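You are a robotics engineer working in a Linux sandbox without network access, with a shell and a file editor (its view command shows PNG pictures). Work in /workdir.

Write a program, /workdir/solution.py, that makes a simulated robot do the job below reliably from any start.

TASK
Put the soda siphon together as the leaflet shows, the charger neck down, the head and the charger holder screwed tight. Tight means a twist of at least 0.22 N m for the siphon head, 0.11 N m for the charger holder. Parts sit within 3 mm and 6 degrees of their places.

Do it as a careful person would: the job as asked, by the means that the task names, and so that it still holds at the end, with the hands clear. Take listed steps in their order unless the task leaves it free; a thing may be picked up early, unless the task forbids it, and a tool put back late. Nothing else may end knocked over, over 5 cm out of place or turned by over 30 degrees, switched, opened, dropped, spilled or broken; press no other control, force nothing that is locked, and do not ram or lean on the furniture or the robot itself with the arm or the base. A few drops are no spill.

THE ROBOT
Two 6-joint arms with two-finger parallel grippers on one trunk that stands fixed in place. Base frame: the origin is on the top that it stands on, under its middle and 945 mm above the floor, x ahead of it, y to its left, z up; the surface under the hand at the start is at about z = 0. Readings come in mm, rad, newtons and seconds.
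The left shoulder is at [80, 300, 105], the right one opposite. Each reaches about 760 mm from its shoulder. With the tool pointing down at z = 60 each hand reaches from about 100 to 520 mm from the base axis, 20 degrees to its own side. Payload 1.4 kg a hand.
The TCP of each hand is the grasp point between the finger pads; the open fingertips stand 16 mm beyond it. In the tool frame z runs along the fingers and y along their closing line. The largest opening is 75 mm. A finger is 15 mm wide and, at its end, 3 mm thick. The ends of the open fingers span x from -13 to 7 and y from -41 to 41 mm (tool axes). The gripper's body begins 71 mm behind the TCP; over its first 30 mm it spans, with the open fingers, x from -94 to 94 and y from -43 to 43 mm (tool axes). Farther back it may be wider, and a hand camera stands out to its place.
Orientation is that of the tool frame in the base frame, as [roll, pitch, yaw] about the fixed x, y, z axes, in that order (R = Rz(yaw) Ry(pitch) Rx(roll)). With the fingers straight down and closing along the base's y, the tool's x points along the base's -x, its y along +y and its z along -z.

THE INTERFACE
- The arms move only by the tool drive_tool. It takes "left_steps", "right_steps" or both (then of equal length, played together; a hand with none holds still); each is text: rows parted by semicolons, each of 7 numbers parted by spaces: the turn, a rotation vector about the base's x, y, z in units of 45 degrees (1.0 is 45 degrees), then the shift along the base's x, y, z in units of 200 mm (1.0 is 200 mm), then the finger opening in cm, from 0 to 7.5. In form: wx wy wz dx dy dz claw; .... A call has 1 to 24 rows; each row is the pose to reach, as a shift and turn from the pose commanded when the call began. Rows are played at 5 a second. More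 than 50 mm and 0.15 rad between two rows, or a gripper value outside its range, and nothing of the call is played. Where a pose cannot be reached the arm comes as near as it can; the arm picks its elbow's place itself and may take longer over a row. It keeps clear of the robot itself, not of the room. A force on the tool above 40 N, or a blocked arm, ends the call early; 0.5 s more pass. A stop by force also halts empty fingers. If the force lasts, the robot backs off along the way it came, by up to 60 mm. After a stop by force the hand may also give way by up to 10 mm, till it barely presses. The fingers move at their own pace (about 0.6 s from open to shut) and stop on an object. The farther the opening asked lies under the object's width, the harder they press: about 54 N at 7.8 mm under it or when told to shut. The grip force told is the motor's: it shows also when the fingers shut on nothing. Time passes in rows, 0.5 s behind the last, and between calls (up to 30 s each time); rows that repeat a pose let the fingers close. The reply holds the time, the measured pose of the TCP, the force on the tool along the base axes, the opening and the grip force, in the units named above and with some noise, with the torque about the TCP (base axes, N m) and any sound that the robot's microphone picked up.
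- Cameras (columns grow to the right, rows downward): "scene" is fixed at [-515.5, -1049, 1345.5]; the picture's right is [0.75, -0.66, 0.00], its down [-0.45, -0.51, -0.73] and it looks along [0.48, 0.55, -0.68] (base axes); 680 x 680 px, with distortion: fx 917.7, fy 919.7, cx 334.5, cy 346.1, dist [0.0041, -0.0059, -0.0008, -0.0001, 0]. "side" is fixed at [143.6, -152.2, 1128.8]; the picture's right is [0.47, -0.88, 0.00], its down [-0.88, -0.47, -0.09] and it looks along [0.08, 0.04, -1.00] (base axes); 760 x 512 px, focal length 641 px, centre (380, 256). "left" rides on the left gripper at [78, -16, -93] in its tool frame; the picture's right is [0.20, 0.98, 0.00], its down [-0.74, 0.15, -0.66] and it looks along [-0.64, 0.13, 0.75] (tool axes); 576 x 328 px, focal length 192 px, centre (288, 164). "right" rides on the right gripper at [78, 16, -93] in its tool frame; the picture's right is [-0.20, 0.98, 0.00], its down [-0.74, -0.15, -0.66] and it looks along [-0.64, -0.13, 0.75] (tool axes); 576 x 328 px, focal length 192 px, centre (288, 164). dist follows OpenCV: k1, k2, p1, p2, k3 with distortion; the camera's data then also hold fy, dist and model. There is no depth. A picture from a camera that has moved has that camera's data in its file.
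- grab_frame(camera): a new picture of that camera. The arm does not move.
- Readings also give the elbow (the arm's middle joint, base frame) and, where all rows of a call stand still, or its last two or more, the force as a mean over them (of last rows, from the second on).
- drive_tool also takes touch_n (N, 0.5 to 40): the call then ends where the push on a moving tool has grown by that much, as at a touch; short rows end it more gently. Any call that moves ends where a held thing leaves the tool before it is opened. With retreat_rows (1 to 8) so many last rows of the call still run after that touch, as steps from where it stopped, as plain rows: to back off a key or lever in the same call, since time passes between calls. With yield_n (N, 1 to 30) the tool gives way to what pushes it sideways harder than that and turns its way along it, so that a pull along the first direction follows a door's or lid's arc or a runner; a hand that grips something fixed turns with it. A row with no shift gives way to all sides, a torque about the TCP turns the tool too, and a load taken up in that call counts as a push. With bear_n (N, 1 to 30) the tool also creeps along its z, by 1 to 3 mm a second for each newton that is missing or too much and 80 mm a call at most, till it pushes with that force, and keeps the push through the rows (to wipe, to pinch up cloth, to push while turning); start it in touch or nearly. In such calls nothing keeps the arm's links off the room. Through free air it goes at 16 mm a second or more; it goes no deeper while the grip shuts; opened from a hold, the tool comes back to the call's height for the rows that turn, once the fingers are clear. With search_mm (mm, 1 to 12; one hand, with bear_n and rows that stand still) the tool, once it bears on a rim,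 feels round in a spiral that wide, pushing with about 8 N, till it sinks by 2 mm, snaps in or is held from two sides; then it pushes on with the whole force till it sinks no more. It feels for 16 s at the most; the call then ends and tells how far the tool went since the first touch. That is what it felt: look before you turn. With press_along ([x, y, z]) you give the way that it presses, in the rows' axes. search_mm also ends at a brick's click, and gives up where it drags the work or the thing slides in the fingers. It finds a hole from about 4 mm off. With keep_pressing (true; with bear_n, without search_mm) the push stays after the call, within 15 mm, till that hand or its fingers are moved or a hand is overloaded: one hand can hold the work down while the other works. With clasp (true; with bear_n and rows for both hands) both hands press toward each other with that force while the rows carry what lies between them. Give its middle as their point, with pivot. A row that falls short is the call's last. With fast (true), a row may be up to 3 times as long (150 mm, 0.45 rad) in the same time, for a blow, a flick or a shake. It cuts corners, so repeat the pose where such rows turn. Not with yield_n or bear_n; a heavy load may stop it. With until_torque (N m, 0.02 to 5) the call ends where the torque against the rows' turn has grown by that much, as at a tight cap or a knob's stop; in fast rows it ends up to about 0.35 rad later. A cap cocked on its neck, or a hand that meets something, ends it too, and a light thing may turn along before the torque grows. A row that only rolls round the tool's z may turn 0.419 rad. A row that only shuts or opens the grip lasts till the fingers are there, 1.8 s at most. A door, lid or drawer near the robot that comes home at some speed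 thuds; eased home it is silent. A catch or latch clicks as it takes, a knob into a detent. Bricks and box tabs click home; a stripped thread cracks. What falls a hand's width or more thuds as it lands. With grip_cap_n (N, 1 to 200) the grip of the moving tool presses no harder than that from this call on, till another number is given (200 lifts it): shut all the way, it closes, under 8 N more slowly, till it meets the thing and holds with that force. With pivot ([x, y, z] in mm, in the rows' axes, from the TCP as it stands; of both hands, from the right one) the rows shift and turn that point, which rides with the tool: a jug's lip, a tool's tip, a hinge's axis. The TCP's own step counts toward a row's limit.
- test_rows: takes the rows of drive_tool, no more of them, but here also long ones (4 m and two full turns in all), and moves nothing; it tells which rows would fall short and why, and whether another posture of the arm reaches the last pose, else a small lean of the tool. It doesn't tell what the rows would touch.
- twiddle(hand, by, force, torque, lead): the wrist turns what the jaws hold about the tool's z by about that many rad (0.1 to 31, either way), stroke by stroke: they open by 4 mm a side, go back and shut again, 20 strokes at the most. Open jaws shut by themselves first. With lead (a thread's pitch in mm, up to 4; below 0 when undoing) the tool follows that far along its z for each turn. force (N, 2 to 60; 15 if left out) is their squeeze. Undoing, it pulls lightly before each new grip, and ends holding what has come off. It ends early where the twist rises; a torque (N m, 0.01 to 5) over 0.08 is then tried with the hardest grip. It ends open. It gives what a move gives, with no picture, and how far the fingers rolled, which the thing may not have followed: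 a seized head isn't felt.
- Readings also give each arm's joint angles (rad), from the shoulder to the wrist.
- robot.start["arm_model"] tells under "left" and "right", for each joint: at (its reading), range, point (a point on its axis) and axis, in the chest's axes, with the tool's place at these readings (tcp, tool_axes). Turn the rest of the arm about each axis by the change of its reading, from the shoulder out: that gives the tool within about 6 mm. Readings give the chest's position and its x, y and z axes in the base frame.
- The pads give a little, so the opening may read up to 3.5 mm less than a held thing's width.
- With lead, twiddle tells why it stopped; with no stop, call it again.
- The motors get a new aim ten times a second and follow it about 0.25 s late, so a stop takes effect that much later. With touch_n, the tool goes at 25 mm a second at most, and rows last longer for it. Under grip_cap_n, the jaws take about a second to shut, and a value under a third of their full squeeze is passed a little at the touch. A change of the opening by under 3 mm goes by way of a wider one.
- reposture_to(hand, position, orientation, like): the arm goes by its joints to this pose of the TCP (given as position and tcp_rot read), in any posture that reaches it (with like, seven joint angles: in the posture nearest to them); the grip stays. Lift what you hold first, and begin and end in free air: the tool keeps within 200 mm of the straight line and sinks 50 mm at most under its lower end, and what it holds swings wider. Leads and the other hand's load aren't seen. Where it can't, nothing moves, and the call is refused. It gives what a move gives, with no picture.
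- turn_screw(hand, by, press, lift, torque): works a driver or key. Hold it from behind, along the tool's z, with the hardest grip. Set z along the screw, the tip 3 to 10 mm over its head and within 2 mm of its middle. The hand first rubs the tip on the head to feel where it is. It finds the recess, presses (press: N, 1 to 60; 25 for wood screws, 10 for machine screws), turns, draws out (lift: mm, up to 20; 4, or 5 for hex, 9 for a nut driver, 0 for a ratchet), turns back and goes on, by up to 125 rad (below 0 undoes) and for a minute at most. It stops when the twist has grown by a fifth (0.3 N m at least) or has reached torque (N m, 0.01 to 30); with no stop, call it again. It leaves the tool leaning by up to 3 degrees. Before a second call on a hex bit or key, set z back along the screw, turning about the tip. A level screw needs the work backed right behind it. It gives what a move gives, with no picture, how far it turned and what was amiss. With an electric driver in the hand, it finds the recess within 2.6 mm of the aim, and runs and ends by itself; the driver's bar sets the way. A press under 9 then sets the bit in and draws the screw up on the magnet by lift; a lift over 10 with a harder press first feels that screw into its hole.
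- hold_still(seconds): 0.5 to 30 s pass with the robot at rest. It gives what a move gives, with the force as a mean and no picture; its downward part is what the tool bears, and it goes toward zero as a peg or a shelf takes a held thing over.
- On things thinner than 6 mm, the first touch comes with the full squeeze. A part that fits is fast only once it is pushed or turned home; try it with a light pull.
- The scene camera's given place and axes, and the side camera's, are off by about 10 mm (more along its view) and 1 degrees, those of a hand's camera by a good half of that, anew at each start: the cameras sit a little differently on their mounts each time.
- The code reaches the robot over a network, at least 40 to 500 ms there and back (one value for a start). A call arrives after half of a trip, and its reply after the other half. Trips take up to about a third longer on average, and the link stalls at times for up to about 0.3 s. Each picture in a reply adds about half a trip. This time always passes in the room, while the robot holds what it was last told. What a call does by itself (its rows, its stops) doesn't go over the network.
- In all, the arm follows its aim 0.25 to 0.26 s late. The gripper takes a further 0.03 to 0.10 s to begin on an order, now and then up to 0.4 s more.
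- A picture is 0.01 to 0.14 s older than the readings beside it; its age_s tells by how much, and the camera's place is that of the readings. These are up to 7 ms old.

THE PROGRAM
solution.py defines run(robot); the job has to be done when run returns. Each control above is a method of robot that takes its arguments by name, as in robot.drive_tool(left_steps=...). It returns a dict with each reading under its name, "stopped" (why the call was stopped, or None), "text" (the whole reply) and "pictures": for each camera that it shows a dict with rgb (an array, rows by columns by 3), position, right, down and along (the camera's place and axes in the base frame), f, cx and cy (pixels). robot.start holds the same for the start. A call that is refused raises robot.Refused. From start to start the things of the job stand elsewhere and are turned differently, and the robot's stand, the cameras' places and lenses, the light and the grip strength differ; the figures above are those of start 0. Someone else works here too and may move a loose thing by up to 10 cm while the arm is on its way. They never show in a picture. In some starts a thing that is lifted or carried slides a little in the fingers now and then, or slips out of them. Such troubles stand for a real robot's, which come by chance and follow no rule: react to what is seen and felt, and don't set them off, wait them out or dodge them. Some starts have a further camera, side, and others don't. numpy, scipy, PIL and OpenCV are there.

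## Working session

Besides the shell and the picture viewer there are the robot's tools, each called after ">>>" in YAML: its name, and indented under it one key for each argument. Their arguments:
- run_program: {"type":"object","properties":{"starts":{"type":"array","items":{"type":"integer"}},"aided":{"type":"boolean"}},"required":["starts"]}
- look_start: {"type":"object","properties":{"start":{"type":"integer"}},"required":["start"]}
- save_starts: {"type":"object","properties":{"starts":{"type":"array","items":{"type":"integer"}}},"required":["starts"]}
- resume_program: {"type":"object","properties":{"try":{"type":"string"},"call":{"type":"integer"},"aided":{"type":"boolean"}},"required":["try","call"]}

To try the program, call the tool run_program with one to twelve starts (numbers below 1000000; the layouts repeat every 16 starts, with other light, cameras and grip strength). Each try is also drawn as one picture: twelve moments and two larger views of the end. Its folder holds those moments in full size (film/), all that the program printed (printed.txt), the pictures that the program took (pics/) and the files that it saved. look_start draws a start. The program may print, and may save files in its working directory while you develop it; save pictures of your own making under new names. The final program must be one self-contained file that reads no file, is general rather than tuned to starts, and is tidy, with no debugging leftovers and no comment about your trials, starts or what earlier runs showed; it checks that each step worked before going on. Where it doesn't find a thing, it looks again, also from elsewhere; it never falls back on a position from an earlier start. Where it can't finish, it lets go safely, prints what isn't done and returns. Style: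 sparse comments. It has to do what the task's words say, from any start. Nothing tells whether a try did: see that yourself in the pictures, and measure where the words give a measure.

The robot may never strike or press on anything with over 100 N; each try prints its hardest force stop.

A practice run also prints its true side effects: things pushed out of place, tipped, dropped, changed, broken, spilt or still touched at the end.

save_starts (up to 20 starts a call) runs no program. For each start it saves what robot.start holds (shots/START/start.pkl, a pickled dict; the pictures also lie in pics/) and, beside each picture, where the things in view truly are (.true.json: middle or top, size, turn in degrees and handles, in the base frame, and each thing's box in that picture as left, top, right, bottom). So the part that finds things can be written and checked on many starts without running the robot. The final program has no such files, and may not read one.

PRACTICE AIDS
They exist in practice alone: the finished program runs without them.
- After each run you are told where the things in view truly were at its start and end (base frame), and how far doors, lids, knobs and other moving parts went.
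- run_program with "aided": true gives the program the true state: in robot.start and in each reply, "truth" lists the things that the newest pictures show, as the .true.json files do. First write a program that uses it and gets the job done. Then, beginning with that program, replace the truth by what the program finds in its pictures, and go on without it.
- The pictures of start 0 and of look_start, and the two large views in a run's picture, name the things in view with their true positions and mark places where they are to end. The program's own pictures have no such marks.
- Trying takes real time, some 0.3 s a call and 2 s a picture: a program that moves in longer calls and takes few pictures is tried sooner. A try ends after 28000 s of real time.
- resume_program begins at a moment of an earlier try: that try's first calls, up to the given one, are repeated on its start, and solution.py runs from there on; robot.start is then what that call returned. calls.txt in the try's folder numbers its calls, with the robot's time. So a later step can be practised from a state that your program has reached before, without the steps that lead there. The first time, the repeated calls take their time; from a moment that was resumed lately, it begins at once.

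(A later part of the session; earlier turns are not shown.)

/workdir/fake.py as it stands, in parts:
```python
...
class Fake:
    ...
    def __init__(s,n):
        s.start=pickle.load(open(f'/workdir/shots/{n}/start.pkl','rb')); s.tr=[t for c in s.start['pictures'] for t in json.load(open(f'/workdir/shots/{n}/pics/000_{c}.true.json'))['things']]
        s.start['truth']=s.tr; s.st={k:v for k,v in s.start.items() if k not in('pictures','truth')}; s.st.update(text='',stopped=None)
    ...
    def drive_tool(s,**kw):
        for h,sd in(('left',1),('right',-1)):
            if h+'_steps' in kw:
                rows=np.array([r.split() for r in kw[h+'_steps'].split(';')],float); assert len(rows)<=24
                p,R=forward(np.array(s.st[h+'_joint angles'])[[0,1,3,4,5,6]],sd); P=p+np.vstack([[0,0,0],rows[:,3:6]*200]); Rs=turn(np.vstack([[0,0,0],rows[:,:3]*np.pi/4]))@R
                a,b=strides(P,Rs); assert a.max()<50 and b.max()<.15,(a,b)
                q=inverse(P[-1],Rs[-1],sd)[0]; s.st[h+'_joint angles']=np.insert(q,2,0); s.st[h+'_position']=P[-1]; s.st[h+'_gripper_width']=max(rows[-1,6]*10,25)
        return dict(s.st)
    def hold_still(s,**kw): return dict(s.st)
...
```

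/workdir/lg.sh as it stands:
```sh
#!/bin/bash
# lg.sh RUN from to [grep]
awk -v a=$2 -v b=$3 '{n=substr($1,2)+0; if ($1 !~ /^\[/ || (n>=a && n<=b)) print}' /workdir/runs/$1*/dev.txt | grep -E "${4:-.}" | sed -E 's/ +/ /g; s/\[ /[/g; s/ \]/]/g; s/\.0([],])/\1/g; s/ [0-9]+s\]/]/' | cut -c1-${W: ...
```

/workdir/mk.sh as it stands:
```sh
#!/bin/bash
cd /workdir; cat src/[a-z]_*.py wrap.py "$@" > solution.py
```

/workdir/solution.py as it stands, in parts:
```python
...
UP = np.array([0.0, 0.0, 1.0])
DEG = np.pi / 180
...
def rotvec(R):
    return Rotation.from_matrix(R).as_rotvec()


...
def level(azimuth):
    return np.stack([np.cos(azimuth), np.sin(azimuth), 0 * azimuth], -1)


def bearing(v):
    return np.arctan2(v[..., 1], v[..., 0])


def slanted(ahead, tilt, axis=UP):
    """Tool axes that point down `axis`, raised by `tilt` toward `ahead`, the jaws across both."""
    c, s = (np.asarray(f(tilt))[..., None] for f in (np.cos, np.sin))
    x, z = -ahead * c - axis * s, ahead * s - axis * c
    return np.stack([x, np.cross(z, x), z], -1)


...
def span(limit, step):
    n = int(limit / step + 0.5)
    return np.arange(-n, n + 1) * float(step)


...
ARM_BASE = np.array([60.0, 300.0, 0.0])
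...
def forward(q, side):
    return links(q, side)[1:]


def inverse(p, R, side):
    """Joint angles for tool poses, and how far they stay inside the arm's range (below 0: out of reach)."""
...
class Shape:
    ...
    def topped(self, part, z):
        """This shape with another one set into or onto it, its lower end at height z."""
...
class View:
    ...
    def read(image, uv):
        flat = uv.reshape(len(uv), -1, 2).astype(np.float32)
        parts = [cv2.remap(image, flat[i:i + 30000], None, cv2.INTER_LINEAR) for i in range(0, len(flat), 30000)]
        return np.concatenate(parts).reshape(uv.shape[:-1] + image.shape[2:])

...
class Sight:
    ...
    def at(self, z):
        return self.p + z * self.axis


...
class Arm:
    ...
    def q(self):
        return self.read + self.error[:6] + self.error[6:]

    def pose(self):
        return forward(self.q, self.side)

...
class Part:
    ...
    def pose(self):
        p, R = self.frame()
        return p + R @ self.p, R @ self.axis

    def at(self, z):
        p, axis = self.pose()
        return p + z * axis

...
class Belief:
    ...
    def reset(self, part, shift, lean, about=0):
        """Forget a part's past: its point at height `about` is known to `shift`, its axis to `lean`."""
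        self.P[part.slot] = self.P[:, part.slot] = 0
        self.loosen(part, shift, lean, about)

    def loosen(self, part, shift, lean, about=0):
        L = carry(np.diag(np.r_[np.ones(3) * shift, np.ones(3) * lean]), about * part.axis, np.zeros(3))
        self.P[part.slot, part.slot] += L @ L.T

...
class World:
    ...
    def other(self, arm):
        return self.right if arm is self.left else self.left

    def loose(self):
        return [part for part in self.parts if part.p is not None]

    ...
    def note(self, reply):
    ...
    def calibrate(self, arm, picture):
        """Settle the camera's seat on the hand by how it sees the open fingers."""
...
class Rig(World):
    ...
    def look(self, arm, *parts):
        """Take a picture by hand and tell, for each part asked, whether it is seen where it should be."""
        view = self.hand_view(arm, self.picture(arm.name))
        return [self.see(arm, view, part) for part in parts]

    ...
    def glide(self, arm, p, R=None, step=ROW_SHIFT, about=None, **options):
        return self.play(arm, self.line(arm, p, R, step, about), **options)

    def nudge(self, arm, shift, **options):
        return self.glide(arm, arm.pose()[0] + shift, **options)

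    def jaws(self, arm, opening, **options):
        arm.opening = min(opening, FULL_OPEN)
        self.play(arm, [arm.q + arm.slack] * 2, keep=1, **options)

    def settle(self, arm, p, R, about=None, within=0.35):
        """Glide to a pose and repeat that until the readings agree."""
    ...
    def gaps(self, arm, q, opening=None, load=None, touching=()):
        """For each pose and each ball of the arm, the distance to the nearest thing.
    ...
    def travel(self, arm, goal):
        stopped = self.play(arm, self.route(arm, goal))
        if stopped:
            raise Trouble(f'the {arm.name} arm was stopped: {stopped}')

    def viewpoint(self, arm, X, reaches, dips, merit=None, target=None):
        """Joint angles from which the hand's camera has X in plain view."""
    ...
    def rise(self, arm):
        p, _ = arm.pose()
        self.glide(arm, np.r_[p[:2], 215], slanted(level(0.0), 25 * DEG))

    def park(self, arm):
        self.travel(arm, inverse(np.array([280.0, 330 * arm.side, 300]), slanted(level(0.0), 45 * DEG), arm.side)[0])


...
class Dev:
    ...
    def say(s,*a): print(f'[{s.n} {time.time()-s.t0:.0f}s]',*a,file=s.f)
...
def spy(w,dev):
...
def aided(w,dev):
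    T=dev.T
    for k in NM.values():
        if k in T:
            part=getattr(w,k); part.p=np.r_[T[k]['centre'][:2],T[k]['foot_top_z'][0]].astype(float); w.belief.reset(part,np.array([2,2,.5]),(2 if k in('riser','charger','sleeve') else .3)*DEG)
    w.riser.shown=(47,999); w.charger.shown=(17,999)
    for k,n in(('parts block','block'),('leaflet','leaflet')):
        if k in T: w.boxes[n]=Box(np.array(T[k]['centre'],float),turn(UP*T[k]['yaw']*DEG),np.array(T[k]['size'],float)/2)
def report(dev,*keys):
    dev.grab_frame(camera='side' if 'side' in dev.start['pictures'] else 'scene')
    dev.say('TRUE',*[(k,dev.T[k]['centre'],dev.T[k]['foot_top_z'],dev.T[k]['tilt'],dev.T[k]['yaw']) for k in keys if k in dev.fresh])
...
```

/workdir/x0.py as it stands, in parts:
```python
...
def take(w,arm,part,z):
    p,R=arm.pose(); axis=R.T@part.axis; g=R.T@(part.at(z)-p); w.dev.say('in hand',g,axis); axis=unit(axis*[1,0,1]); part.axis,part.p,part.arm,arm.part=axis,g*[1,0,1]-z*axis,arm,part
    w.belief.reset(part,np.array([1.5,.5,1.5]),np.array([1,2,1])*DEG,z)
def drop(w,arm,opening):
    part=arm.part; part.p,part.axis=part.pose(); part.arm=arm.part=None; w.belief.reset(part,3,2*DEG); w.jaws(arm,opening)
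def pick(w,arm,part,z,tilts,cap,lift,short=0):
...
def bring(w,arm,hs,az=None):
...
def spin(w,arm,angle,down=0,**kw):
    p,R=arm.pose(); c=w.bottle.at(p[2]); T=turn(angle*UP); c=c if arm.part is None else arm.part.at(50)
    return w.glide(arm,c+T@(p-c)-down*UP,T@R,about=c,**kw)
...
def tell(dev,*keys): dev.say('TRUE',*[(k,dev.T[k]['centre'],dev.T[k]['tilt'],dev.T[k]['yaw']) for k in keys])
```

```bash
cd /workdir && cat > x3.py <<'E'
def arc(w,arm,part,z,tilts,opening):
    best=None; az=span(np.pi,4*DEG)+bearing(part.at(0)-ARM_BASE*[1,arm.side,1])
    for t in tilts:
        R=slanted(level(az),t*DEG); q,room=inverse(part.at(z),R,arm.side); ok=room>.08
        ok[ok]=w.gaps(arm,q[ok],opening,touching=[part,w.bottle]).min(-1)>15
        e=np.flatnonzero(np.diff(np.r_[0,ok,0])).reshape(-1,2)
        for a,b in e:
            s=min(az[b-1]-az[a],125*DEG)-.3*t*DEG; m=(az[a]+az[b-1])/2; h=min(az[b-1]-az[a],125*DEG)/2
            if best is None or s>best[0]: best=(s,t*DEG,m+h,m-h)
    w.dev.say('arc',np.array(best)/DEG); return best[1:]
def rows(w,arm,path,openings,**options):
    path=np.asarray(path)-(arm.q-arm.read); p0,R0=forward(arm.read+arm.slack,arm.side); p,R=forward(path,arm.side)
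    table=np.c_[rotvec(R@R0.T)/(45*DEG),(p-p0)/200,np.array(openings)/10]; arm.opening=openings[-1]
    reply=w.robot.drive_tool(**{arm.name+'_steps':'; '.join(' '.join(f'{x:.5f}' for x in r) for r in table)},**options); w.note(reply)
    arm.slack=np.zeros(6) if reply['stopped'] else np.clip(path[-1]-arm.read,-2*DEG,2*DEG)*.8
    return reply['stopped']
def ring(w,arm,c,tilt,a,b,step=7*DEG):
    return inverse(c,slanted(level(np.linspace(a,b,int(abs(a-b)/step)+2)),tilt),arm.side)[0]
def screw(w,arm,part,key,z,tilts,cap,torque,opening,most):
    dev=w.dev; spin(w,arm,-25*DEG,1); w.look(arm,part); tell(dev,key,'bottle')
    drop(w,arm,opening); w.belief.reset(part,2,.3*DEG); part.axis=UP
    tilt,a0,a1=arc(w,arm,part,z,tilts,opening); w.glide(arm,part.at(z)+4*UP,slanted(level(a0),tilt)); w.look(arm,part,w.bottle); w.settle(arm,part.at(z),slanted(level(a0),tilt),within=1); stall=0
    for i in range(most):
        w.belief.loosen(part,np.array([1,1,.5]),0); w.look(arm,part); y0=dev.T[key]['yaw']-dev.T['bottle']['yaw']; dev.say('TRUE',dev.T[key]['centre'],y0,dev.T['bottle']['centre'],dev.T['bottle']['yaw'])
        if i:
            went=(yl-y0+90)%360-90; dev.say('WENT',went,'of',(a0-a1)/DEG); stall+=went<.6*(a0-a1)/DEG or bool(st)
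            if stall>=2: break
        yl=y0; q=ring(w,arm,part.at(z),tilt,a0,a1)
        st=rows(w,arm,np.vstack([q[:1],q[:1],q]),[opening,0,0]+[0]*(len(q)-1),grip_cap_n=cap,**({'until_torque':torque} if torque else {}))
        if st or abs(arm.torque[2])>.13:
            w.note(dev.hold_still(seconds=.6)); dev.say('OTHER T',w.other(arm).torque.tolist()); w.look(arm); tell(dev,key,'bottle')
        now=bearing(-arm.pose()[1][:,0]); now=a1+(now-a1+np.pi)%(2*np.pi)-np.pi; q=ring(w,arm,part.at(z),tilt,now,a0,16*DEG)
        rows(w,arm,np.vstack([[arm.q+arm.slack],q[1:],q[-1:]]),[opening]*(len(q)+1),fast=True)
    w.jaws(arm,0,grip_cap_n=cap); take(w,arm,part,z); q=ring(w,arm,part.at(z),tilt,a0,a0-15*DEG,3.1*DEG)
    for x in q[1:]:
        rows(w,arm,[x,x,x],[0]*3); dev.say('az',bearing(-arm.pose()[1][:,0])/DEG,'OTHER T',w.other(arm).torque.tolist())
    w.look(arm); tell(dev,key,'bottle'); drop(w,arm,opening); w.belief.reset(part,2,.3*DEG); part.axis=UP; w.look(arm,part); tell(dev,key,'bottle')
    w.nudge(arm,-45*arm.pose()[1][:,2]); w.look(arm,part,w.bottle)
def steady(w,arm,cap=40):
    b=w.bottle
    if arm.opening<70: w.jaws(arm,75)
    R=slanted(level(-64*DEG),90*DEG); back=-R[:,2]
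    w.travel(arm,inverse(b.at(112)+70*back,R,arm.side)[0]); w.look(arm,b)
    for d in(25,4): w.settle(arm,b.at(112)+d*back,R,within=1.5); w.look(arm,b)
    w.jaws(arm,0,grip_cap_n=cap); w.look(arm,b)
def unsteady(w,arm):
    w.jaws(arm,75); w.nudge(arm,-60*arm.pose()[1][:,2]); w.belief.loosen(w.bottle,np.array([3,3,0]),0); w.look(arm,w.bottle)
def stack(w,part,z):
    b=w.bottle; b.shape=b.shape.topped(part.shape,z); b.hull=b.hull.topped(part.hull,z); part.p=None
def main(dev):
    v=(int(os.getcwd().split('start')[-1])//16-1)%6
    hc,ht,oc,ot=[(30,.3,20,.16),(40,None,30,None),(200,None,200,None),(20,.25,15,.14),(40,.3,30,.16),(20,None,12,None)][v]
    w=Rig(dev); spy(w,dev); aided(w,dev); L,Rt=w.arms; b=w.bottle; dev.say('VARIANT',hc,ht,oc,ot)
    for a in w.arms: w.calibrate(a,dev.start['pictures'][a.name]); w.rise(a)
    for a in w.arms: w.park(a)
    for a in w.arms:
        w.travel(a,w.viewpoint(a,b.at(120),[260],[25,35],None,b)); w.look(a,*w.loose()); w.park(a)
    if v==3:
        steady(w,L); take(w,L,b,112); w.nudge(L,UP*15,step=8); w.nudge(L,np.array([-65,5,0]),step=15); w.look(L,b); w.nudge(L,-UP*19,step=5); w.look(L,b); drop(w,L,75); b.axis=UP; b.p[2]=0; w.belief.reset(b,np.array([3,3,.5]),.3*DEG); unsteady(w,L); tell(dev,'bottle'); w.park(L)
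        w.travel(Rt,w.viewpoint(Rt,b.at(120),[260],[25,35],None,b)); w.look(Rt,*w.loose())
    pick(w,Rt,w.head,66.5,[42],40,40,3)
    bring(w,Rt,[10,4,-3,-9],az=82*DEG); tell(dev,'head')
    steady(w,L); screw(w,Rt,w.head,'head',64,[45,55,65],hc,ht,50,14)
    z=dev.T['head']['centre'][2]-32; unsteady(w,L); w.park(Rt); stack(w,w.head,z); w.park(L)
    pick(w,L,w.charger,58,[35],15,45)
    bring(w,L,[8,4,-4,-10]); tell(dev,'charger')
    drop(w,L,45); w.nudge(L,-40*L.pose()[1][:,2]); w.charger.shown=(15,999); w.look(L,b,w.charger); w.look(Rt,b,w.charger); tell(dev,'charger','head')
    top=b.shape.height; stack(w,w.charger,dev.T['charger']['foot_top_z'][0]); w.park(L); w.park(Rt)
    pick(w,Rt,w.holder,52,[55],30,40)
    d=top-b.shape.height
    bring(w,Rt,[8,4,-8,d+8,d+3,d-2,d-7],az=82*DEG); tell(dev,'holder','charger')
    steady(w,L); screw(w,Rt,w.holder,'holder',48,[50,60,70],oc,ot,55,12)
    unsteady(w,L); w.park(Rt); w.park(L); report(dev,'holder','head','charger','bottle')
E
./mk.sh x0.py x3.py && python3 -c "
import ast;ast.parse(open('solution.py').read())" && cat fake.py
```

```text
# kinematic stand-in for the robot: checks code paths without the simulator
import pickle,sys,os,json,time
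os.makedirs('/workdir/v/fk',exist_ok=True); src=open('/workdir/solution.py').read(); os.chdir('/workdir/v/fk'); exec(compile(src,'/workdir/solution.py','exec'))
class Fake:
    class Refused(Exception): pass
    def __init__(s,n):
        s.start=pickle.load(open(f'/workdir/shots/{n}/start.pkl','rb')); s.tr=[t for c in s.start['pictures'] for t in json.load(open(f'/workdir/shots/{n}/pics/000_{c}.true.json'))['things']]
        s.start['truth']=s.tr; s.st={k:v for k,v in s.start.items() if k not in('pictures','truth')}; s.st.update(text='',stopped=None)
    def grab_frame(s,camera):
        p=dict(s.start['pictures'][camera]); p['rgb']=p['rgb']*0; return {'pictures':{camera:p},'truth':s.tr}
    def drive_tool(s,**kw):
        for h,sd in(('left',1),('right',-1)):
            if h+'_steps' in kw:
                rows=np.array([r.split() for r in kw[h+'_steps'].split(';')],float); assert len(rows)<=24
                p,R=forward(np.array(s.st[h+'_joint angles'])[[0,1,3,4,5,6]],sd); P=p+np.vstack([[0,0,0],rows[:,3:6]*200]); Rs=turn(np.vstack([[0,0,0],rows[:,:3]*np.pi/4]))@R
                a,b=strides(P,Rs); assert a.max()<50 and b.max()<.15,(a,b)
                q=inverse(P[-1],Rs[-1],sd)[0]; s.st[h+'_joint angles']=np.insert(q,2,0); s.st[h+'_position']=P[-1]; s.st[h+'_gripper_width']=max(rows[-1,6]*10,25)
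        return dict(s.st)
    def hold_still(s,**kw): return dict(s.st)
t=time.time(); run(Fake(int(sys.argv[1]))); print(time.time()-t)
```

```bash
cd /workdir && sed -i "s#os.makedirs('/workdir/v/fk',exist_ok=True)#D='/workdir/v/fk_start'+sys.argv[-1]; os.makedirs(D,exist_ok=True)#; s#os.chdir('/workdir/v/fk')#os.chdir(D)#; s#assert a.max()<50 and b.max()<.15#k=3 if kw.get('fast') else 1; assert a.max()<50*k and b.max()<.15*k#" fake.py && for s in 25 73; do OMP_NUM_THREADS=1 timeout 280 python3 fake.py 9 $s & done; wait; grep -E 'arc|grasp|over|Error|Trouble' v/fk_start25/dev.txt v/fk_start73/dev.txt | cut -c1-150
```

```text
w.bottle,np.array([3,3,0]),0); w.look(arm,w.bottle)
                    ~~~~~~~^^^^^^^^^^^^^^^^^^^^^^^^^^^^
  File "/workdir/solution.py", line 775, in nudge
    return self.glide(arm, arm.pose()[0] + shift, **options)
           ~~~~~~~~~~^^^^^^^^^^^^^^^^^^^^^^^^^^^^^^^^^^^^^^^
  File "/workdir/solution.py", line 772, in glide
    return self.play(arm, self.line(arm, p, R, step, about), **options)
                          ~~~~~~~~~^^^^^^^^^^^^^^^^^^^^^^^^
  File "/workdir/solution.py", line 768, in line
    raise Trouble(f'the {arm.name} arm cannot reach')
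Trouble: the left arm cannot reach

8.460842847824097
51.22630286216736
v/fk_start25/dev.txt:[10 6s] grasp 64.0 42.0 25.923940059147974 0.4700927183931327
v/fk_start25/dev.txt:[23 8s] over 80.0 0.3879579606189629
v/fk_start25/dev.txt:[50 18s] arc [108.5  55.  113.8 -11.2]
v/fk_start25/dev.txt:[76 22s] grasp 24.0 35.0 14.249940786276923 0.3197212341811513
v/fk_start25/dev.txt:[89 24s] over -45.0 0.37471659676392455
v/fk_start25/dev.txt:[112 32s] grasp 32.0 55.0 31.54887191482927 0.39518590980533475
v/fk_start25/dev.txt:[125 35s] over 80.0 0.6114417674918017
v/fk_start25/dev.txt:[162 47s] arc [110.   50.  113.8 -11.2]
v/fk_start73/dev.txt:    raise Trouble(f'the {arm.name} arm cannot reach')
v/fk_start73/dev.txt:Trouble: the left arm cannot reach
```

```bash
cd /workdir && sed -i 's/np.array(\[-65,5,0\])/np.array([35,-55,0])/' x3.py && ./mk.sh x0.py x3.py && OMP_NUM_THREADS=1 timeout 280 python3 fake.py 9 73; grep -E 'arc|grasp|over|Error|Trouble' v/fk_start73/dev.txt | cut -c1-150
```

```text
61.394842863082886
[30 11s] grasp 64.0 42.0 25.923940059147974 0.4700927183931327
[43 13s] over 80.0 0.2981234136876081
[70 24s] arc [106.5  45.  102.3 -17.7]
[96 29s] grasp 24.0 35.0 15.882697538622871 0.3197212341811513
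[109 31s] over -50.0 0.2865822747987852
[132 39s] grasp 32.0 55.0 31.54887191482927 0.39518590980533475
[145 42s] over 80.0 0.5277234033638089
[182 56s] arc [101.   50.  102.3 -13.7]
```

>>> run_program:
  starts: [25,41,57,73,89,105]
  aided: true

```text
start 25: the program ran to its end; ended at 582 s after 320 calls; force stops 0; side effects: none; picture: runs/013_start25/film.png
truly, at the start (base frame, mm): siphon bottle middle [317.0, 21.0, 90.0], turned 40.0 degrees; measuring sleeve middle [143.0, 109.0, 30.0], turned -176.0 degrees; riser tube middle [339.0, 183.0, 91.0], turned -119.0 degrees; gas charger middle [314.0, 140.0, 68.0], turned -119.0 degrees; siphon head middle [132.0, -58.0, 32.0], turned 104.0 degrees; charger holder middle [349.0, -144.0, 33.0], turned 3.0 degrees; parts block middle [339.0, 183.0, 26.0], turned -119.0 degrees; leaflet middle [541.0, -218.0, 133.0], turned -89.0 degrees; round tray middle [270.0, -650.0, 12.0], turned -90.0 degrees; napkin caddy middle [725.0, 415.0, -59.0], turned -90.0 degrees
truly, at the end (base frame, mm): siphon bottle middle [316.0, 19.0, 90.0], turned 40.0 degrees; measuring sleeve middle [143.0, 109.0, 30.0], turned -176.0 degrees; riser tube middle [336.0, 184.0, 91.0], turned -108.0 degrees; siphon head middle [318.0, 16.0, 203.0], turned 120.0 degrees; charger holder middle [316.0, 19.0, 257.0], turned 61.0 degrees; parts block middle [339.0, 184.0, 26.0], turned -120.0 degrees; leaflet middle [541.0, -218.0, 133.0], turned -89.0 degrees; round tray middle [270.0, -650.0, 12.0], turned -90.0 degrees

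start 41: the program ran to its end; ended at 348 s after 254 calls; force stops 0; side effects: none; picture: runs/013_start41/film.png
truly, at the start (base frame, mm): siphon bottle middle [317.0, 21.0, 90.0], turned 40.0 degrees; measuring sleeve middle [143.0, 109.0, 30.0], turned -176.0 degrees; riser tube middle [339.0, 183.0, 91.0], turned -119.0 degrees; gas charger middle [314.0, 140.0, 68.0], turned -119.0 degrees; siphon head middle [132.0, -58.0, 32.0], turned 104.0 degrees; charger holder middle [349.0, -144.0, 33.0], turned 3.0 degrees; parts block middle [339.0, 183.0, 26.0], turned -119.0 degrees; leaflet middle [541.0, -218.0, 133.0], turned -89.0 degrees; round tray middle [270.0, -650.0, 12.0], turned -90.0 degrees; napkin caddy middle [725.0, 415.0, -59.0], turned -90.0 degrees; short straw middle [706.0, 575.0, -52.0], turned -75.0 degrees
truly, at the end (base frame, mm): siphon bottle middle [317.0, 21.0, 90.0], turned 41.0 degrees; measuring sleeve middle [143.0, 109.0, 30.0], turned -176.0 degrees; riser tube middle [341.0, 184.0, 91.0], turned -107.0 degrees; siphon head middle [93.0, 25.0, 32.0], turned 106.0 degrees; charger holder middle [478.0, 109.0, 17.0], turned 121.0 degrees; parts block middle [338.0, 184.0, 26.0], turned -120.0 degrees; leaflet middle [541.0, -218.0, 133.0], turned -89.0 degrees; round tray middle [270.0, -650.0, 12.0], turned -90.0 degrees

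start 57: the program ran to its end; ended at 485 s after 325 calls; force stops 0; side effects: none; picture: runs/013_start57/film.png
truly, at the start (base frame, mm): siphon bottle middle [317.0, 21.0, 90.0], turned 40.0 degrees; measuring sleeve middle [143.0, 109.0, 30.0], turned -176.0 degrees; riser tube middle [339.0, 183.0, 91.0], turned -119.0 degrees; gas charger middle [314.0, 140.0, 68.0], turned -119.0 degrees; siphon head middle [132.0, -58.0, 32.0], turned 104.0 degrees; charger holder middle [349.0, -144.0, 33.0], turned 3.0 degrees; parts block middle [339.0, 183.0, 26.0], turned -119.0 degrees; leaflet middle [541.0, -218.0, 133.0], turned -89.0 degrees; round tray middle [270.0, -650.0, 12.0], turned -90.0 degrees; napkin caddy middle [725.0, 415.0, -59.0], turned -90.0 degrees
truly, at the end (base frame, mm): siphon bottle middle [296.0, 19.0, 90.0], turned 12.0 degrees; measuring sleeve middle [143.0, 109.0, 30.0], turned -176.0 degrees; riser tube middle [336.0, 184.0, 91.0], turned -107.0 degrees; siphon head middle [296.0, 16.0, 203.0], turned 92.0 degrees; charger holder middle [296.0, 19.0, 257.0], turned 26.0 degrees; parts block middle [339.0, 184.0, 26.0], turned -119.0 degrees; leaflet middle [541.0, -218.0, 133.0], turned -89.0 degrees; round tray middle [270.0, -650.0, 12.0], turned -90.0 degrees

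start 73: the program ran to its end; ended at 370 s after 269 calls; force stops 0; side effects: none; picture: runs/013_start73/film.png
truly, at the start (base frame, mm): siphon bottle middle [317.0, 21.0, 90.0], turned 40.0 degrees; measuring sleeve middle [143.0, 109.0, 30.0], turned -176.0 degrees; riser tube middle [339.0, 183.0, 91.0], turned -119.0 degrees; gas charger middle [314.0, 140.0, 68.0], turned -119.0 degrees; siphon head middle [132.0, -58.0, 32.0], turned 104.0 degrees; charger holder middle [349.0, -144.0, 33.0], turned 3.0 degrees; parts block middle [339.0, 183.0, 26.0], turned -119.0 degrees; leaflet middle [541.0, -218.0, 133.0], turned -89.0 degrees; round tray middle [270.0, -650.0, 12.0], turned -90.0 degrees; napkin caddy middle [725.0, 415.0, -59.0], turned -90.0 degrees
truly, at the end (base frame, mm): siphon bottle middle [350.0, -30.0, 90.0], turned 42.0 degrees; measuring sleeve middle [143.0, 109.0, 30.0], turned -176.0 degrees; riser tube middle [341.0, 183.0, 91.0], turned -107.0 degrees; gas charger middle [349.0, -29.0, 48.0], turned 168.0 degrees; siphon head middle [78.0, -114.0, 32.0], turned 120.0 degrees; charger holder middle [708.0, 478.0, -92.0], turned 171.0 degrees; parts block middle [339.0, 184.0, 26.0], turned -120.0 degrees; leaflet middle [541.0, -218.0, 133.0], turned -89.0 degrees; round tray middle [270.0, -650.0, 12.0], turned -90.0 degrees

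start 89: the program ran to its end; ended at 488 s after 311 calls; force stops 0; side effects: none; picture: runs/013_start89/film.png
truly, at the start (base frame, mm): siphon bottle middle [317.0, 21.0, 90.0], turned 40.0 degrees; measuring sleeve middle [143.0, 109.0, 30.0], turned -176.0 degrees; riser tube middle [339.0, 183.0, 91.0], turned -119.0 degrees; gas charger middle [314.0, 140.0, 68.0], turned -119.0 degrees; siphon head middle [132.0, -58.0, 32.0], turned 104.0 degrees; charger holder middle [349.0, -144.0, 33.0], turned 3.0 degrees; parts block middle [339.0, 183.0, 26.0], turned -119.0 degrees; leaflet middle [541.0, -218.0, 133.0], turned -89.0 degrees; round tray middle [270.0, -650.0, 12.0], turned -90.0 degrees; napkin caddy middle [725.0, 415.0, -59.0], turned -90.0 degrees
truly, at the end (base frame, mm): siphon bottle middle [317.0, 17.0, 90.0], turned 41.0 degrees; measuring sleeve middle [143.0, 109.0, 30.0], turned -176.0 degrees; riser tube middle [340.0, 183.0, 91.0], turned -102.0 degrees; gas charger middle [322.0, 141.0, 67.0], turned -126.0 degrees; siphon head middle [319.0, 14.0, 203.0], turned 123.0 degrees; charger holder middle [317.0, 17.0, 257.0], turned 60.0 degrees; parts block middle [339.0, 183.0, 26.0], turned -119.0 degrees; leaflet middle [541.0, -218.0, 133.0], turned -89.0 degrees; round tray middle [270.0, -650.0, 12.0], turned -90.0 degrees

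start 105: the program ran to its end; ended at 352 s after 243 calls; force stops 0; side effects: none; picture: runs/013_start105/film.png
truly, at the start (base frame, mm): siphon bottle middle [317.0, 21.0, 90.0], turned 40.0 degrees; measuring sleeve middle [143.0, 109.0, 30.0], turned -176.0 degrees; riser tube middle [339.0, 183.0, 91.0], turned -119.0 degrees; gas charger middle [314.0, 140.0, 68.0], turned -119.0 degrees; siphon head middle [132.0, -58.0, 32.0], turned 104.0 degrees; charger holder middle [349.0, -144.0, 33.0], turned 3.0 degrees; parts block middle [339.0, 183.0, 26.0], turned -119.0 degrees; leaflet middle [541.0, -218.0, 133.0], turned -89.0 degrees; round tray middle [270.0, -650.0, 12.0], turned -90.0 degrees; napkin caddy middle [725.0, 415.0, -59.0], turned -90.0 degrees
truly, at the end (base frame, mm): siphon bottle middle [317.0, 21.0, 90.0], turned 41.0 degrees; measuring sleeve middle [143.0, 109.0, 30.0], turned -176.0 degrees; riser tube middle [341.0, 184.0, 91.0], turned -108.0 degrees; gas charger middle [316.0, 23.0, 48.0], turned 172.0 degrees; siphon head middle [109.0, -154.0, 32.0], turned 117.0 degrees; charger holder middle [473.0, 158.0, 17.0], turned -48.0 degrees; parts block middle [339.0, 183.0, 26.0], turned -119.0 degrees; leaflet middle [541.0, -218.0, 133.0], turned -89.0 degrees; round tray middle [270.0, -650.0, 12.0], turned -90.0 degrees
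```

```bash
cd /workdir; for s in 25 41 57 73 89 105; do tail -1 runs/013_start$s/dev.txt | cut -c1-30; done; W=170 ./lg.sh 013_start25 0 400 'VARIANT|WENT|TRUE|OTHER|until|arc|hold_' | sed -E "s/\{'grip_cap_n'[^}]*\}//" | head -110
```

```text
[320 1046s] TRUE ('holder', [3
[254 540s] TRUE ('holder', [47
[325 959s] TRUE ('holder', [29
[269 585s] TRUE ('holder', [70
[311 935s] TRUE ('holder', [31
[243 544s] TRUE ('holder', [47
[0] VARIANT 30 0.3 20 0.16
[57] TRUE ('head', [319, 18, 209], 0, 120.0)
[68] TRUE ('head', [318, 18, 209], 0, 97.0) ('bottle', [317, 21, 90], 0, 41.0)
[69] arc [103.5 55. 111. -9.]
[76] TRUE [318, 18, 209] 56.0 [317, 21, 90] 41.0
[77] drive r 21 d [-1.5 1.9 -10.2] w119  P [315.3 23.5 240.] F [0.1 -2.5 0.3] T [-0.26, 0.19, 0.07] g 23.5 26.5 
[79] TRUE [314, 22, 208] -63.0 [317, 21, 90] 41.0
[79] WENT 119.0 of 119.99999999999999
[80] drive r 21 d [0.9 3.3 -5.1] w120  P [319. 22.1 240.9] F [-0.8 -1.6 0.5] T [-0.31, 0.12, 0.07] g 23.8 26.9 
[82] TRUE [320, 23, 207] -183.0 [317, 21, 90] 41.0
[82] WENT 120.0 of 119.99999999999999
[83] drive r 21 d [-0.6 -1.7 -8.6] w120  P [317.6 22.3 237.9] F [-0.2 -2.1 -0.4] T [-0.11, -0.02, 0.09] g 23.7 26.8 
[85] TRUE [318, 18, 207] 57.0 [317, 21, 90] 41.0
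[85] WENT 120.0 of 119.99999999999999
[86] drive r 21 d [-0.1 1.4 -7.7] w120  P [318.4 23.1 237.3] F [0.1 -3.7 -0.7] T [-0.03, -0.05, 0.04] g 23.4 26.9 
[88] TRUE [314, 22, 206] -63.0 [317, 21, 90] 41.0
[88] WENT 120.0 of 119.99999999999999
[89] drive r 21 d [0.5 2.4 -7.6] w120  P [318.9 23.1 235.8] F [-1.1 -2.5 0.3] T [-0.06, -0.02, 0.03] g 23.3 26.1 
[91] TRUE [320, 23, 205] -183.0 [317, 21, 90] 41.0
[91] WENT 120.0 of 119.99999999999999
[92] drive r 21 d [0.6 -2.5 -7.] w120  P [320.1 22.1 234.1] F [-0.4 -4.4 0.1] T [0.15, -0.08, 0.03] g 23.5 26.0 
[94] TRUE [318, 18, 205] 57.0 [317, 21, 90] 41.0
[94] WENT 120.0 of 119.99999999999999
[95] drive r 21 d [1. 1.8 -6.7] w120  P [319.4 23.1 234.9] F [1.3 0.2 -0.2] T [0.03, 0.01, 0.07] g 23.4 26.0 
[97] TRUE [314, 22, 204] -62.0 [317, 21, 90] 41.0
[97] WENT 119.0 of 119.99999999999999
[98] drive r 21 d [-1.5 -0.6 -6.6] w120  P [320.5 23.1 232.5] F [0.6 -5.3 -0.1] T [0.15, -0.08, 0.06] g 23.8 26.8 
[100] TRUE [320, 23, 203] -183.0 [317, 21, 90] 41.0
[100] WENT 121.0 of 119.99999999999999
[101] drive r 21 d [1. 0.8 -4.9] w120  P [323.1 22. 233.2] F [2.4 -7. -0.1] T [0.21, -0.03, 0.27] g 22.8 29.0 
[102] hold_ r 1 d [0. 0. 0.] w0 {'seconds': 0.6} P [323. 21.9 233.3] F [2. -2.6 -0.6] T [0.09, -0.03, 0.12] g 22.9 30.7 
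[102] OTHER T [-0.14, -0.03, -0.13]
[103] TRUE ('head', [318, 18, 203], 0, 120.0) ('bottle', [317, 20, 90], 0, 41.0)
[105] TRUE [319, 18, 203] 79.0 [317, 21, 90] 41.0
[105] WENT 98.0 of 119.99999999999999
[106] drive r 21 d [1. -3.5 -5.4] w120  P [327.8 25.5 245.5] F [1.2 2. 1.1] T [-0.03, 0.01, -0.08] g 0.0 6.4 stopped in row 19 (rig
[107] hold_ r 1 d [0. 0. 0.] w0 {'seconds': 0.6} P [328.4 25.7 245.2] F [1.5 0.7 -0.3] T [-0.08, 0, -0.02] g 0.0 41.2 
[107] OTHER T [-0.02, 0.1, 0.02]
[108] TRUE ('head', [316, 16, 203], 1, 119.0) ('bottle', [316, 20, 91], 1, 40.0)
[110] TRUE [317, 17, 203] 79.0 [316, 20, 90] 41.0
[110] WENT 0.0 of 119.99999999999999
[111] drive r 21 d [-0.7 -4.7 -4.2] w120  P [323.7 19. 244.2] F [0.1 1. 0.2] T [-0.03, -0.01, 0.01] g 0.0 18.2 stopped in row 21 (r
[112] hold_ r 1 d [0. 0. 0.] w0 {'seconds': 0.6} P [323.9 18.8 244.3] F [1. 1.7 0.3] T [-0.04, 0.01, -0.03] g 0.0 17.5 
[112] OTHER T [-0.08, 0.04, -0.02]
[113] TRUE ('head', [311, 14, 204], 2, 118.0) ('bottle', [314, 18, 92], 2, 39.0)
[115] TRUE [312, 14, 204] 79.0 [314, 18, 91] 39.0
[115] WENT 0.0 of 119.99999999999999
[117] az 108.43317953580848 OTHER T [-0.03, 0.16, -0.02]
[118] az 107.04815165796904 OTHER T [-0.16, 0.16, -0.12]
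[119] az 104.4234211997463 OTHER T [-0.17, 0.23, -0.21]
[120] az 101.52175864907798 OTHER T [-0.16, 0.23, -0.18]
[121] az 98.52263572687009 OTHER T [-0.14, 0.25, -0.28]
[122] TRUE ('head', [313, 15, 204], 1, 119.0) ('bottle', [315, 19, 91], 1, 40.0)
[124] TRUE ('head', [313, 15, 204], 1, 119.0) ('bottle', [315, 19, 91], 1, 40.0)
[177] TRUE ('charger', [321, 16, 255], 16, -168.0)
[181] TRUE ('charger', [318, 18, 249], 7, -166.0) ('head', [318, 17, 203], 0, 119.0)
[248] TRUE ('holder', [317, 20, 262], 0, 61.0) ('charger', [317, 19, 249], 0, -167.0)
[259] TRUE ('holder', [318, 20, 262], 0, 37.0) ('bottle', [317, 20, 90], 0, 40.0)
[260] arc [102. 60. 111. -9.]
[265] TRUE [317, 19, 262] -3.0 [317, 19, 90] 40.0
[266] drive r 21 d [-1.5 -0.2 -6.] w120  P [313.9 20.6 278.9] F [-1.2 -3.2 -0.5] T [0, 0.06, 0.04] g 32.3 16.2 
[268] TRUE [317, 19, 261] -122.0 [317, 19, 90] 40.0
[268] WENT 119.0 of 119.99999999999999
[269] drive r 21 d [2.2 -1.7 -7.] w120  P [315.9 19.5 278.3] F [-0.8 -1.2 0.9] T [-0.16, -0.02, 0.06] g 32.8 16.5 
[271] TRUE [317, 19, 261] 118.0 [317, 19, 90] 40.0
[271] WENT 120.0 of 119.99999999999999
[272] drive r 21 d [1.4 -1.3 -7.4] w120  P [314.3 19.9 276.6] F [-1.4 -4.2 0.] T [0.05, -0.07, 0.05] g 32.7 16.5 
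[274] TRUE [317, 19, 260] -1.0 [317, 19, 90] 40.0
[274] WENT 119.0 of 119.99999999999999
[275] drive r 21 d [0.8 -1. -7.1] w120  P [315.5 19.7 276.6] F [-0.6 -1.5 0.3] T [-0.04, 0.01, 0.04] g 32.7 16.3 
[277] TRUE [317, 19, 260] -120.0 [317, 19, 90] 40.0
[277] WENT 119.0 of 119.99999999999999
[278] drive r 21 d [0.5 -0.1 -7.2] w120  P [314.9 20.1 277.3] F [-1.3 2.9 3.9] T [0, 0.12, 0.06] g 33.0 16.0 
[280] TRUE [317, 19, 259] 120.0 [317, 19, 90] 40.0
[280] WENT 120.0 of 119.99999999999999
[281] drive r 21 d [0.4 -0. -5.6] w120  P [316.5 20.7 278.2] F [-1.2 -0.6 0.7] T [0.05, -0.1, 0.03] g 32.9 15.6 
[283] TRUE [317, 19, 259] 1.0 [317, 19, 90] 40.0
[283] WENT 119.0 of 119.99999999999999
[284] drive r 21 d [-0.5 -0. -8.3] w120  P [315.5 20.7 275.5] F [-0.5 -3.4 -0.8] T [0.03, 0.13, 0.06] g 32.6 15.7 
[286] TRUE [317, 19, 258] -120.0 [317, 19, 90] 41.0
[286] WENT 121.0 of 119.99999999999999
[287] drive r 21 d [-0.7 0.1 -7.6] w120  P [315.3 20.5 275.9] F [-1.8 -1.6 -0.4] T [0.03, 0, 0.05] g 33.1 16.3 
[289] TRUE [317, 19, 258] 121.0 [317, 19, 90] 41.0
[289] WENT 119.0 of 119.99999999999999
[290] drive r 21 d [-0.5 0.2 -7.7] w120  P [318.2 19.5 274.1] F [-0.3 -2.3 0.9] T [0.01, 0, 0.12] g 32.7 15.7 
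[292] TRUE [317, 19, 257] 21.0 [317, 19, 90] 41.0
[292] WENT 100.0 of 119.99999999999999
[293] drive r 21 d [-0.5 0.8 -5.8] w120  P [326.5 16. 276.8] F [2.9 -2.1 0.1] T [0.03, 0.08, 0.25] g 30.7 16.0 
[294] hold_ r 1 d [0. 0. 0.] w0 {'seconds': 0.6} P [326.5 15.9 276.8] F [2.1 -1.5 0.3] T [0.02, 0.06, 0.15] g 30.7 16.3 
[294] OTHER T [0.05, -0.16, -0.12]
[295] TRUE ('holder', [312, 17, 258], 1, 60.0) ('bottle', [316, 18, 91], 1, 40.0)
[297] TRUE [317, 19, 257] 20.0 [317, 19, 90] 41.0
[297] WENT 1.0 of 119.99999999999999
[298] drive r 21 d [-1.4 0.8 -7.5] w120  P [325.6 13.7 275.9] F [2.3 -3.3 -0.2] T [0.21, 0.02, 0.18] g 29.9 16.5 
[299] hold_ r 1 d [0. 0. 0.] w0 {'seconds': 0.6} P [325.7 13.4 276.2] F [3. 0.6 1.9] T [-0.07, 0.15, 0.03] g 29.9 16.9 
[299] OTHER T [0.09, -0.25, -0.09]
[300] TRUE ('holder', [309, 15, 258], 2, 60.0) ('bottle', [314, 17, 91], 2, 39.0)
[302] TRUE [317, 19, 257] 20.0 [317, 19, 90] 41.0
[302] WENT 0.0 of 119.99999999999999
[304] az 108.67995990325196 OTHER T [0.2, -0.03, -0.05]
[305] az 106.93153862628132 OTHER T [0.14, -0.12, -0.26]
[306] az 104.25856912744122 OTHER T [-0.08, -0.16, -0.27]
[307] az 101.80614176357648 OTHER T [-0.03, -0.05, -0.35]
[308] az 98.54286531116095 OTHER T [0.06, -0.04, -0.33]
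[309] TRUE ('holder', [315, 18, 257], 0, 61.0) ('bottle', [316, 18, 90], 0, 40.0)
[311] TRUE ('holder', [316, 19, 257], 0, 61.0) ('bottle', [316, 19, 90], 0, 40.0)
[320] TRUE ('holder', [316, 19, 257], [225, 290], 0, 61.0) ('head', [318, 16, 203], [171, 235], 0, 120.0) ('charger', [316, 19, 249], [217, 281], 0, -166.0) ('bottle', [3
```

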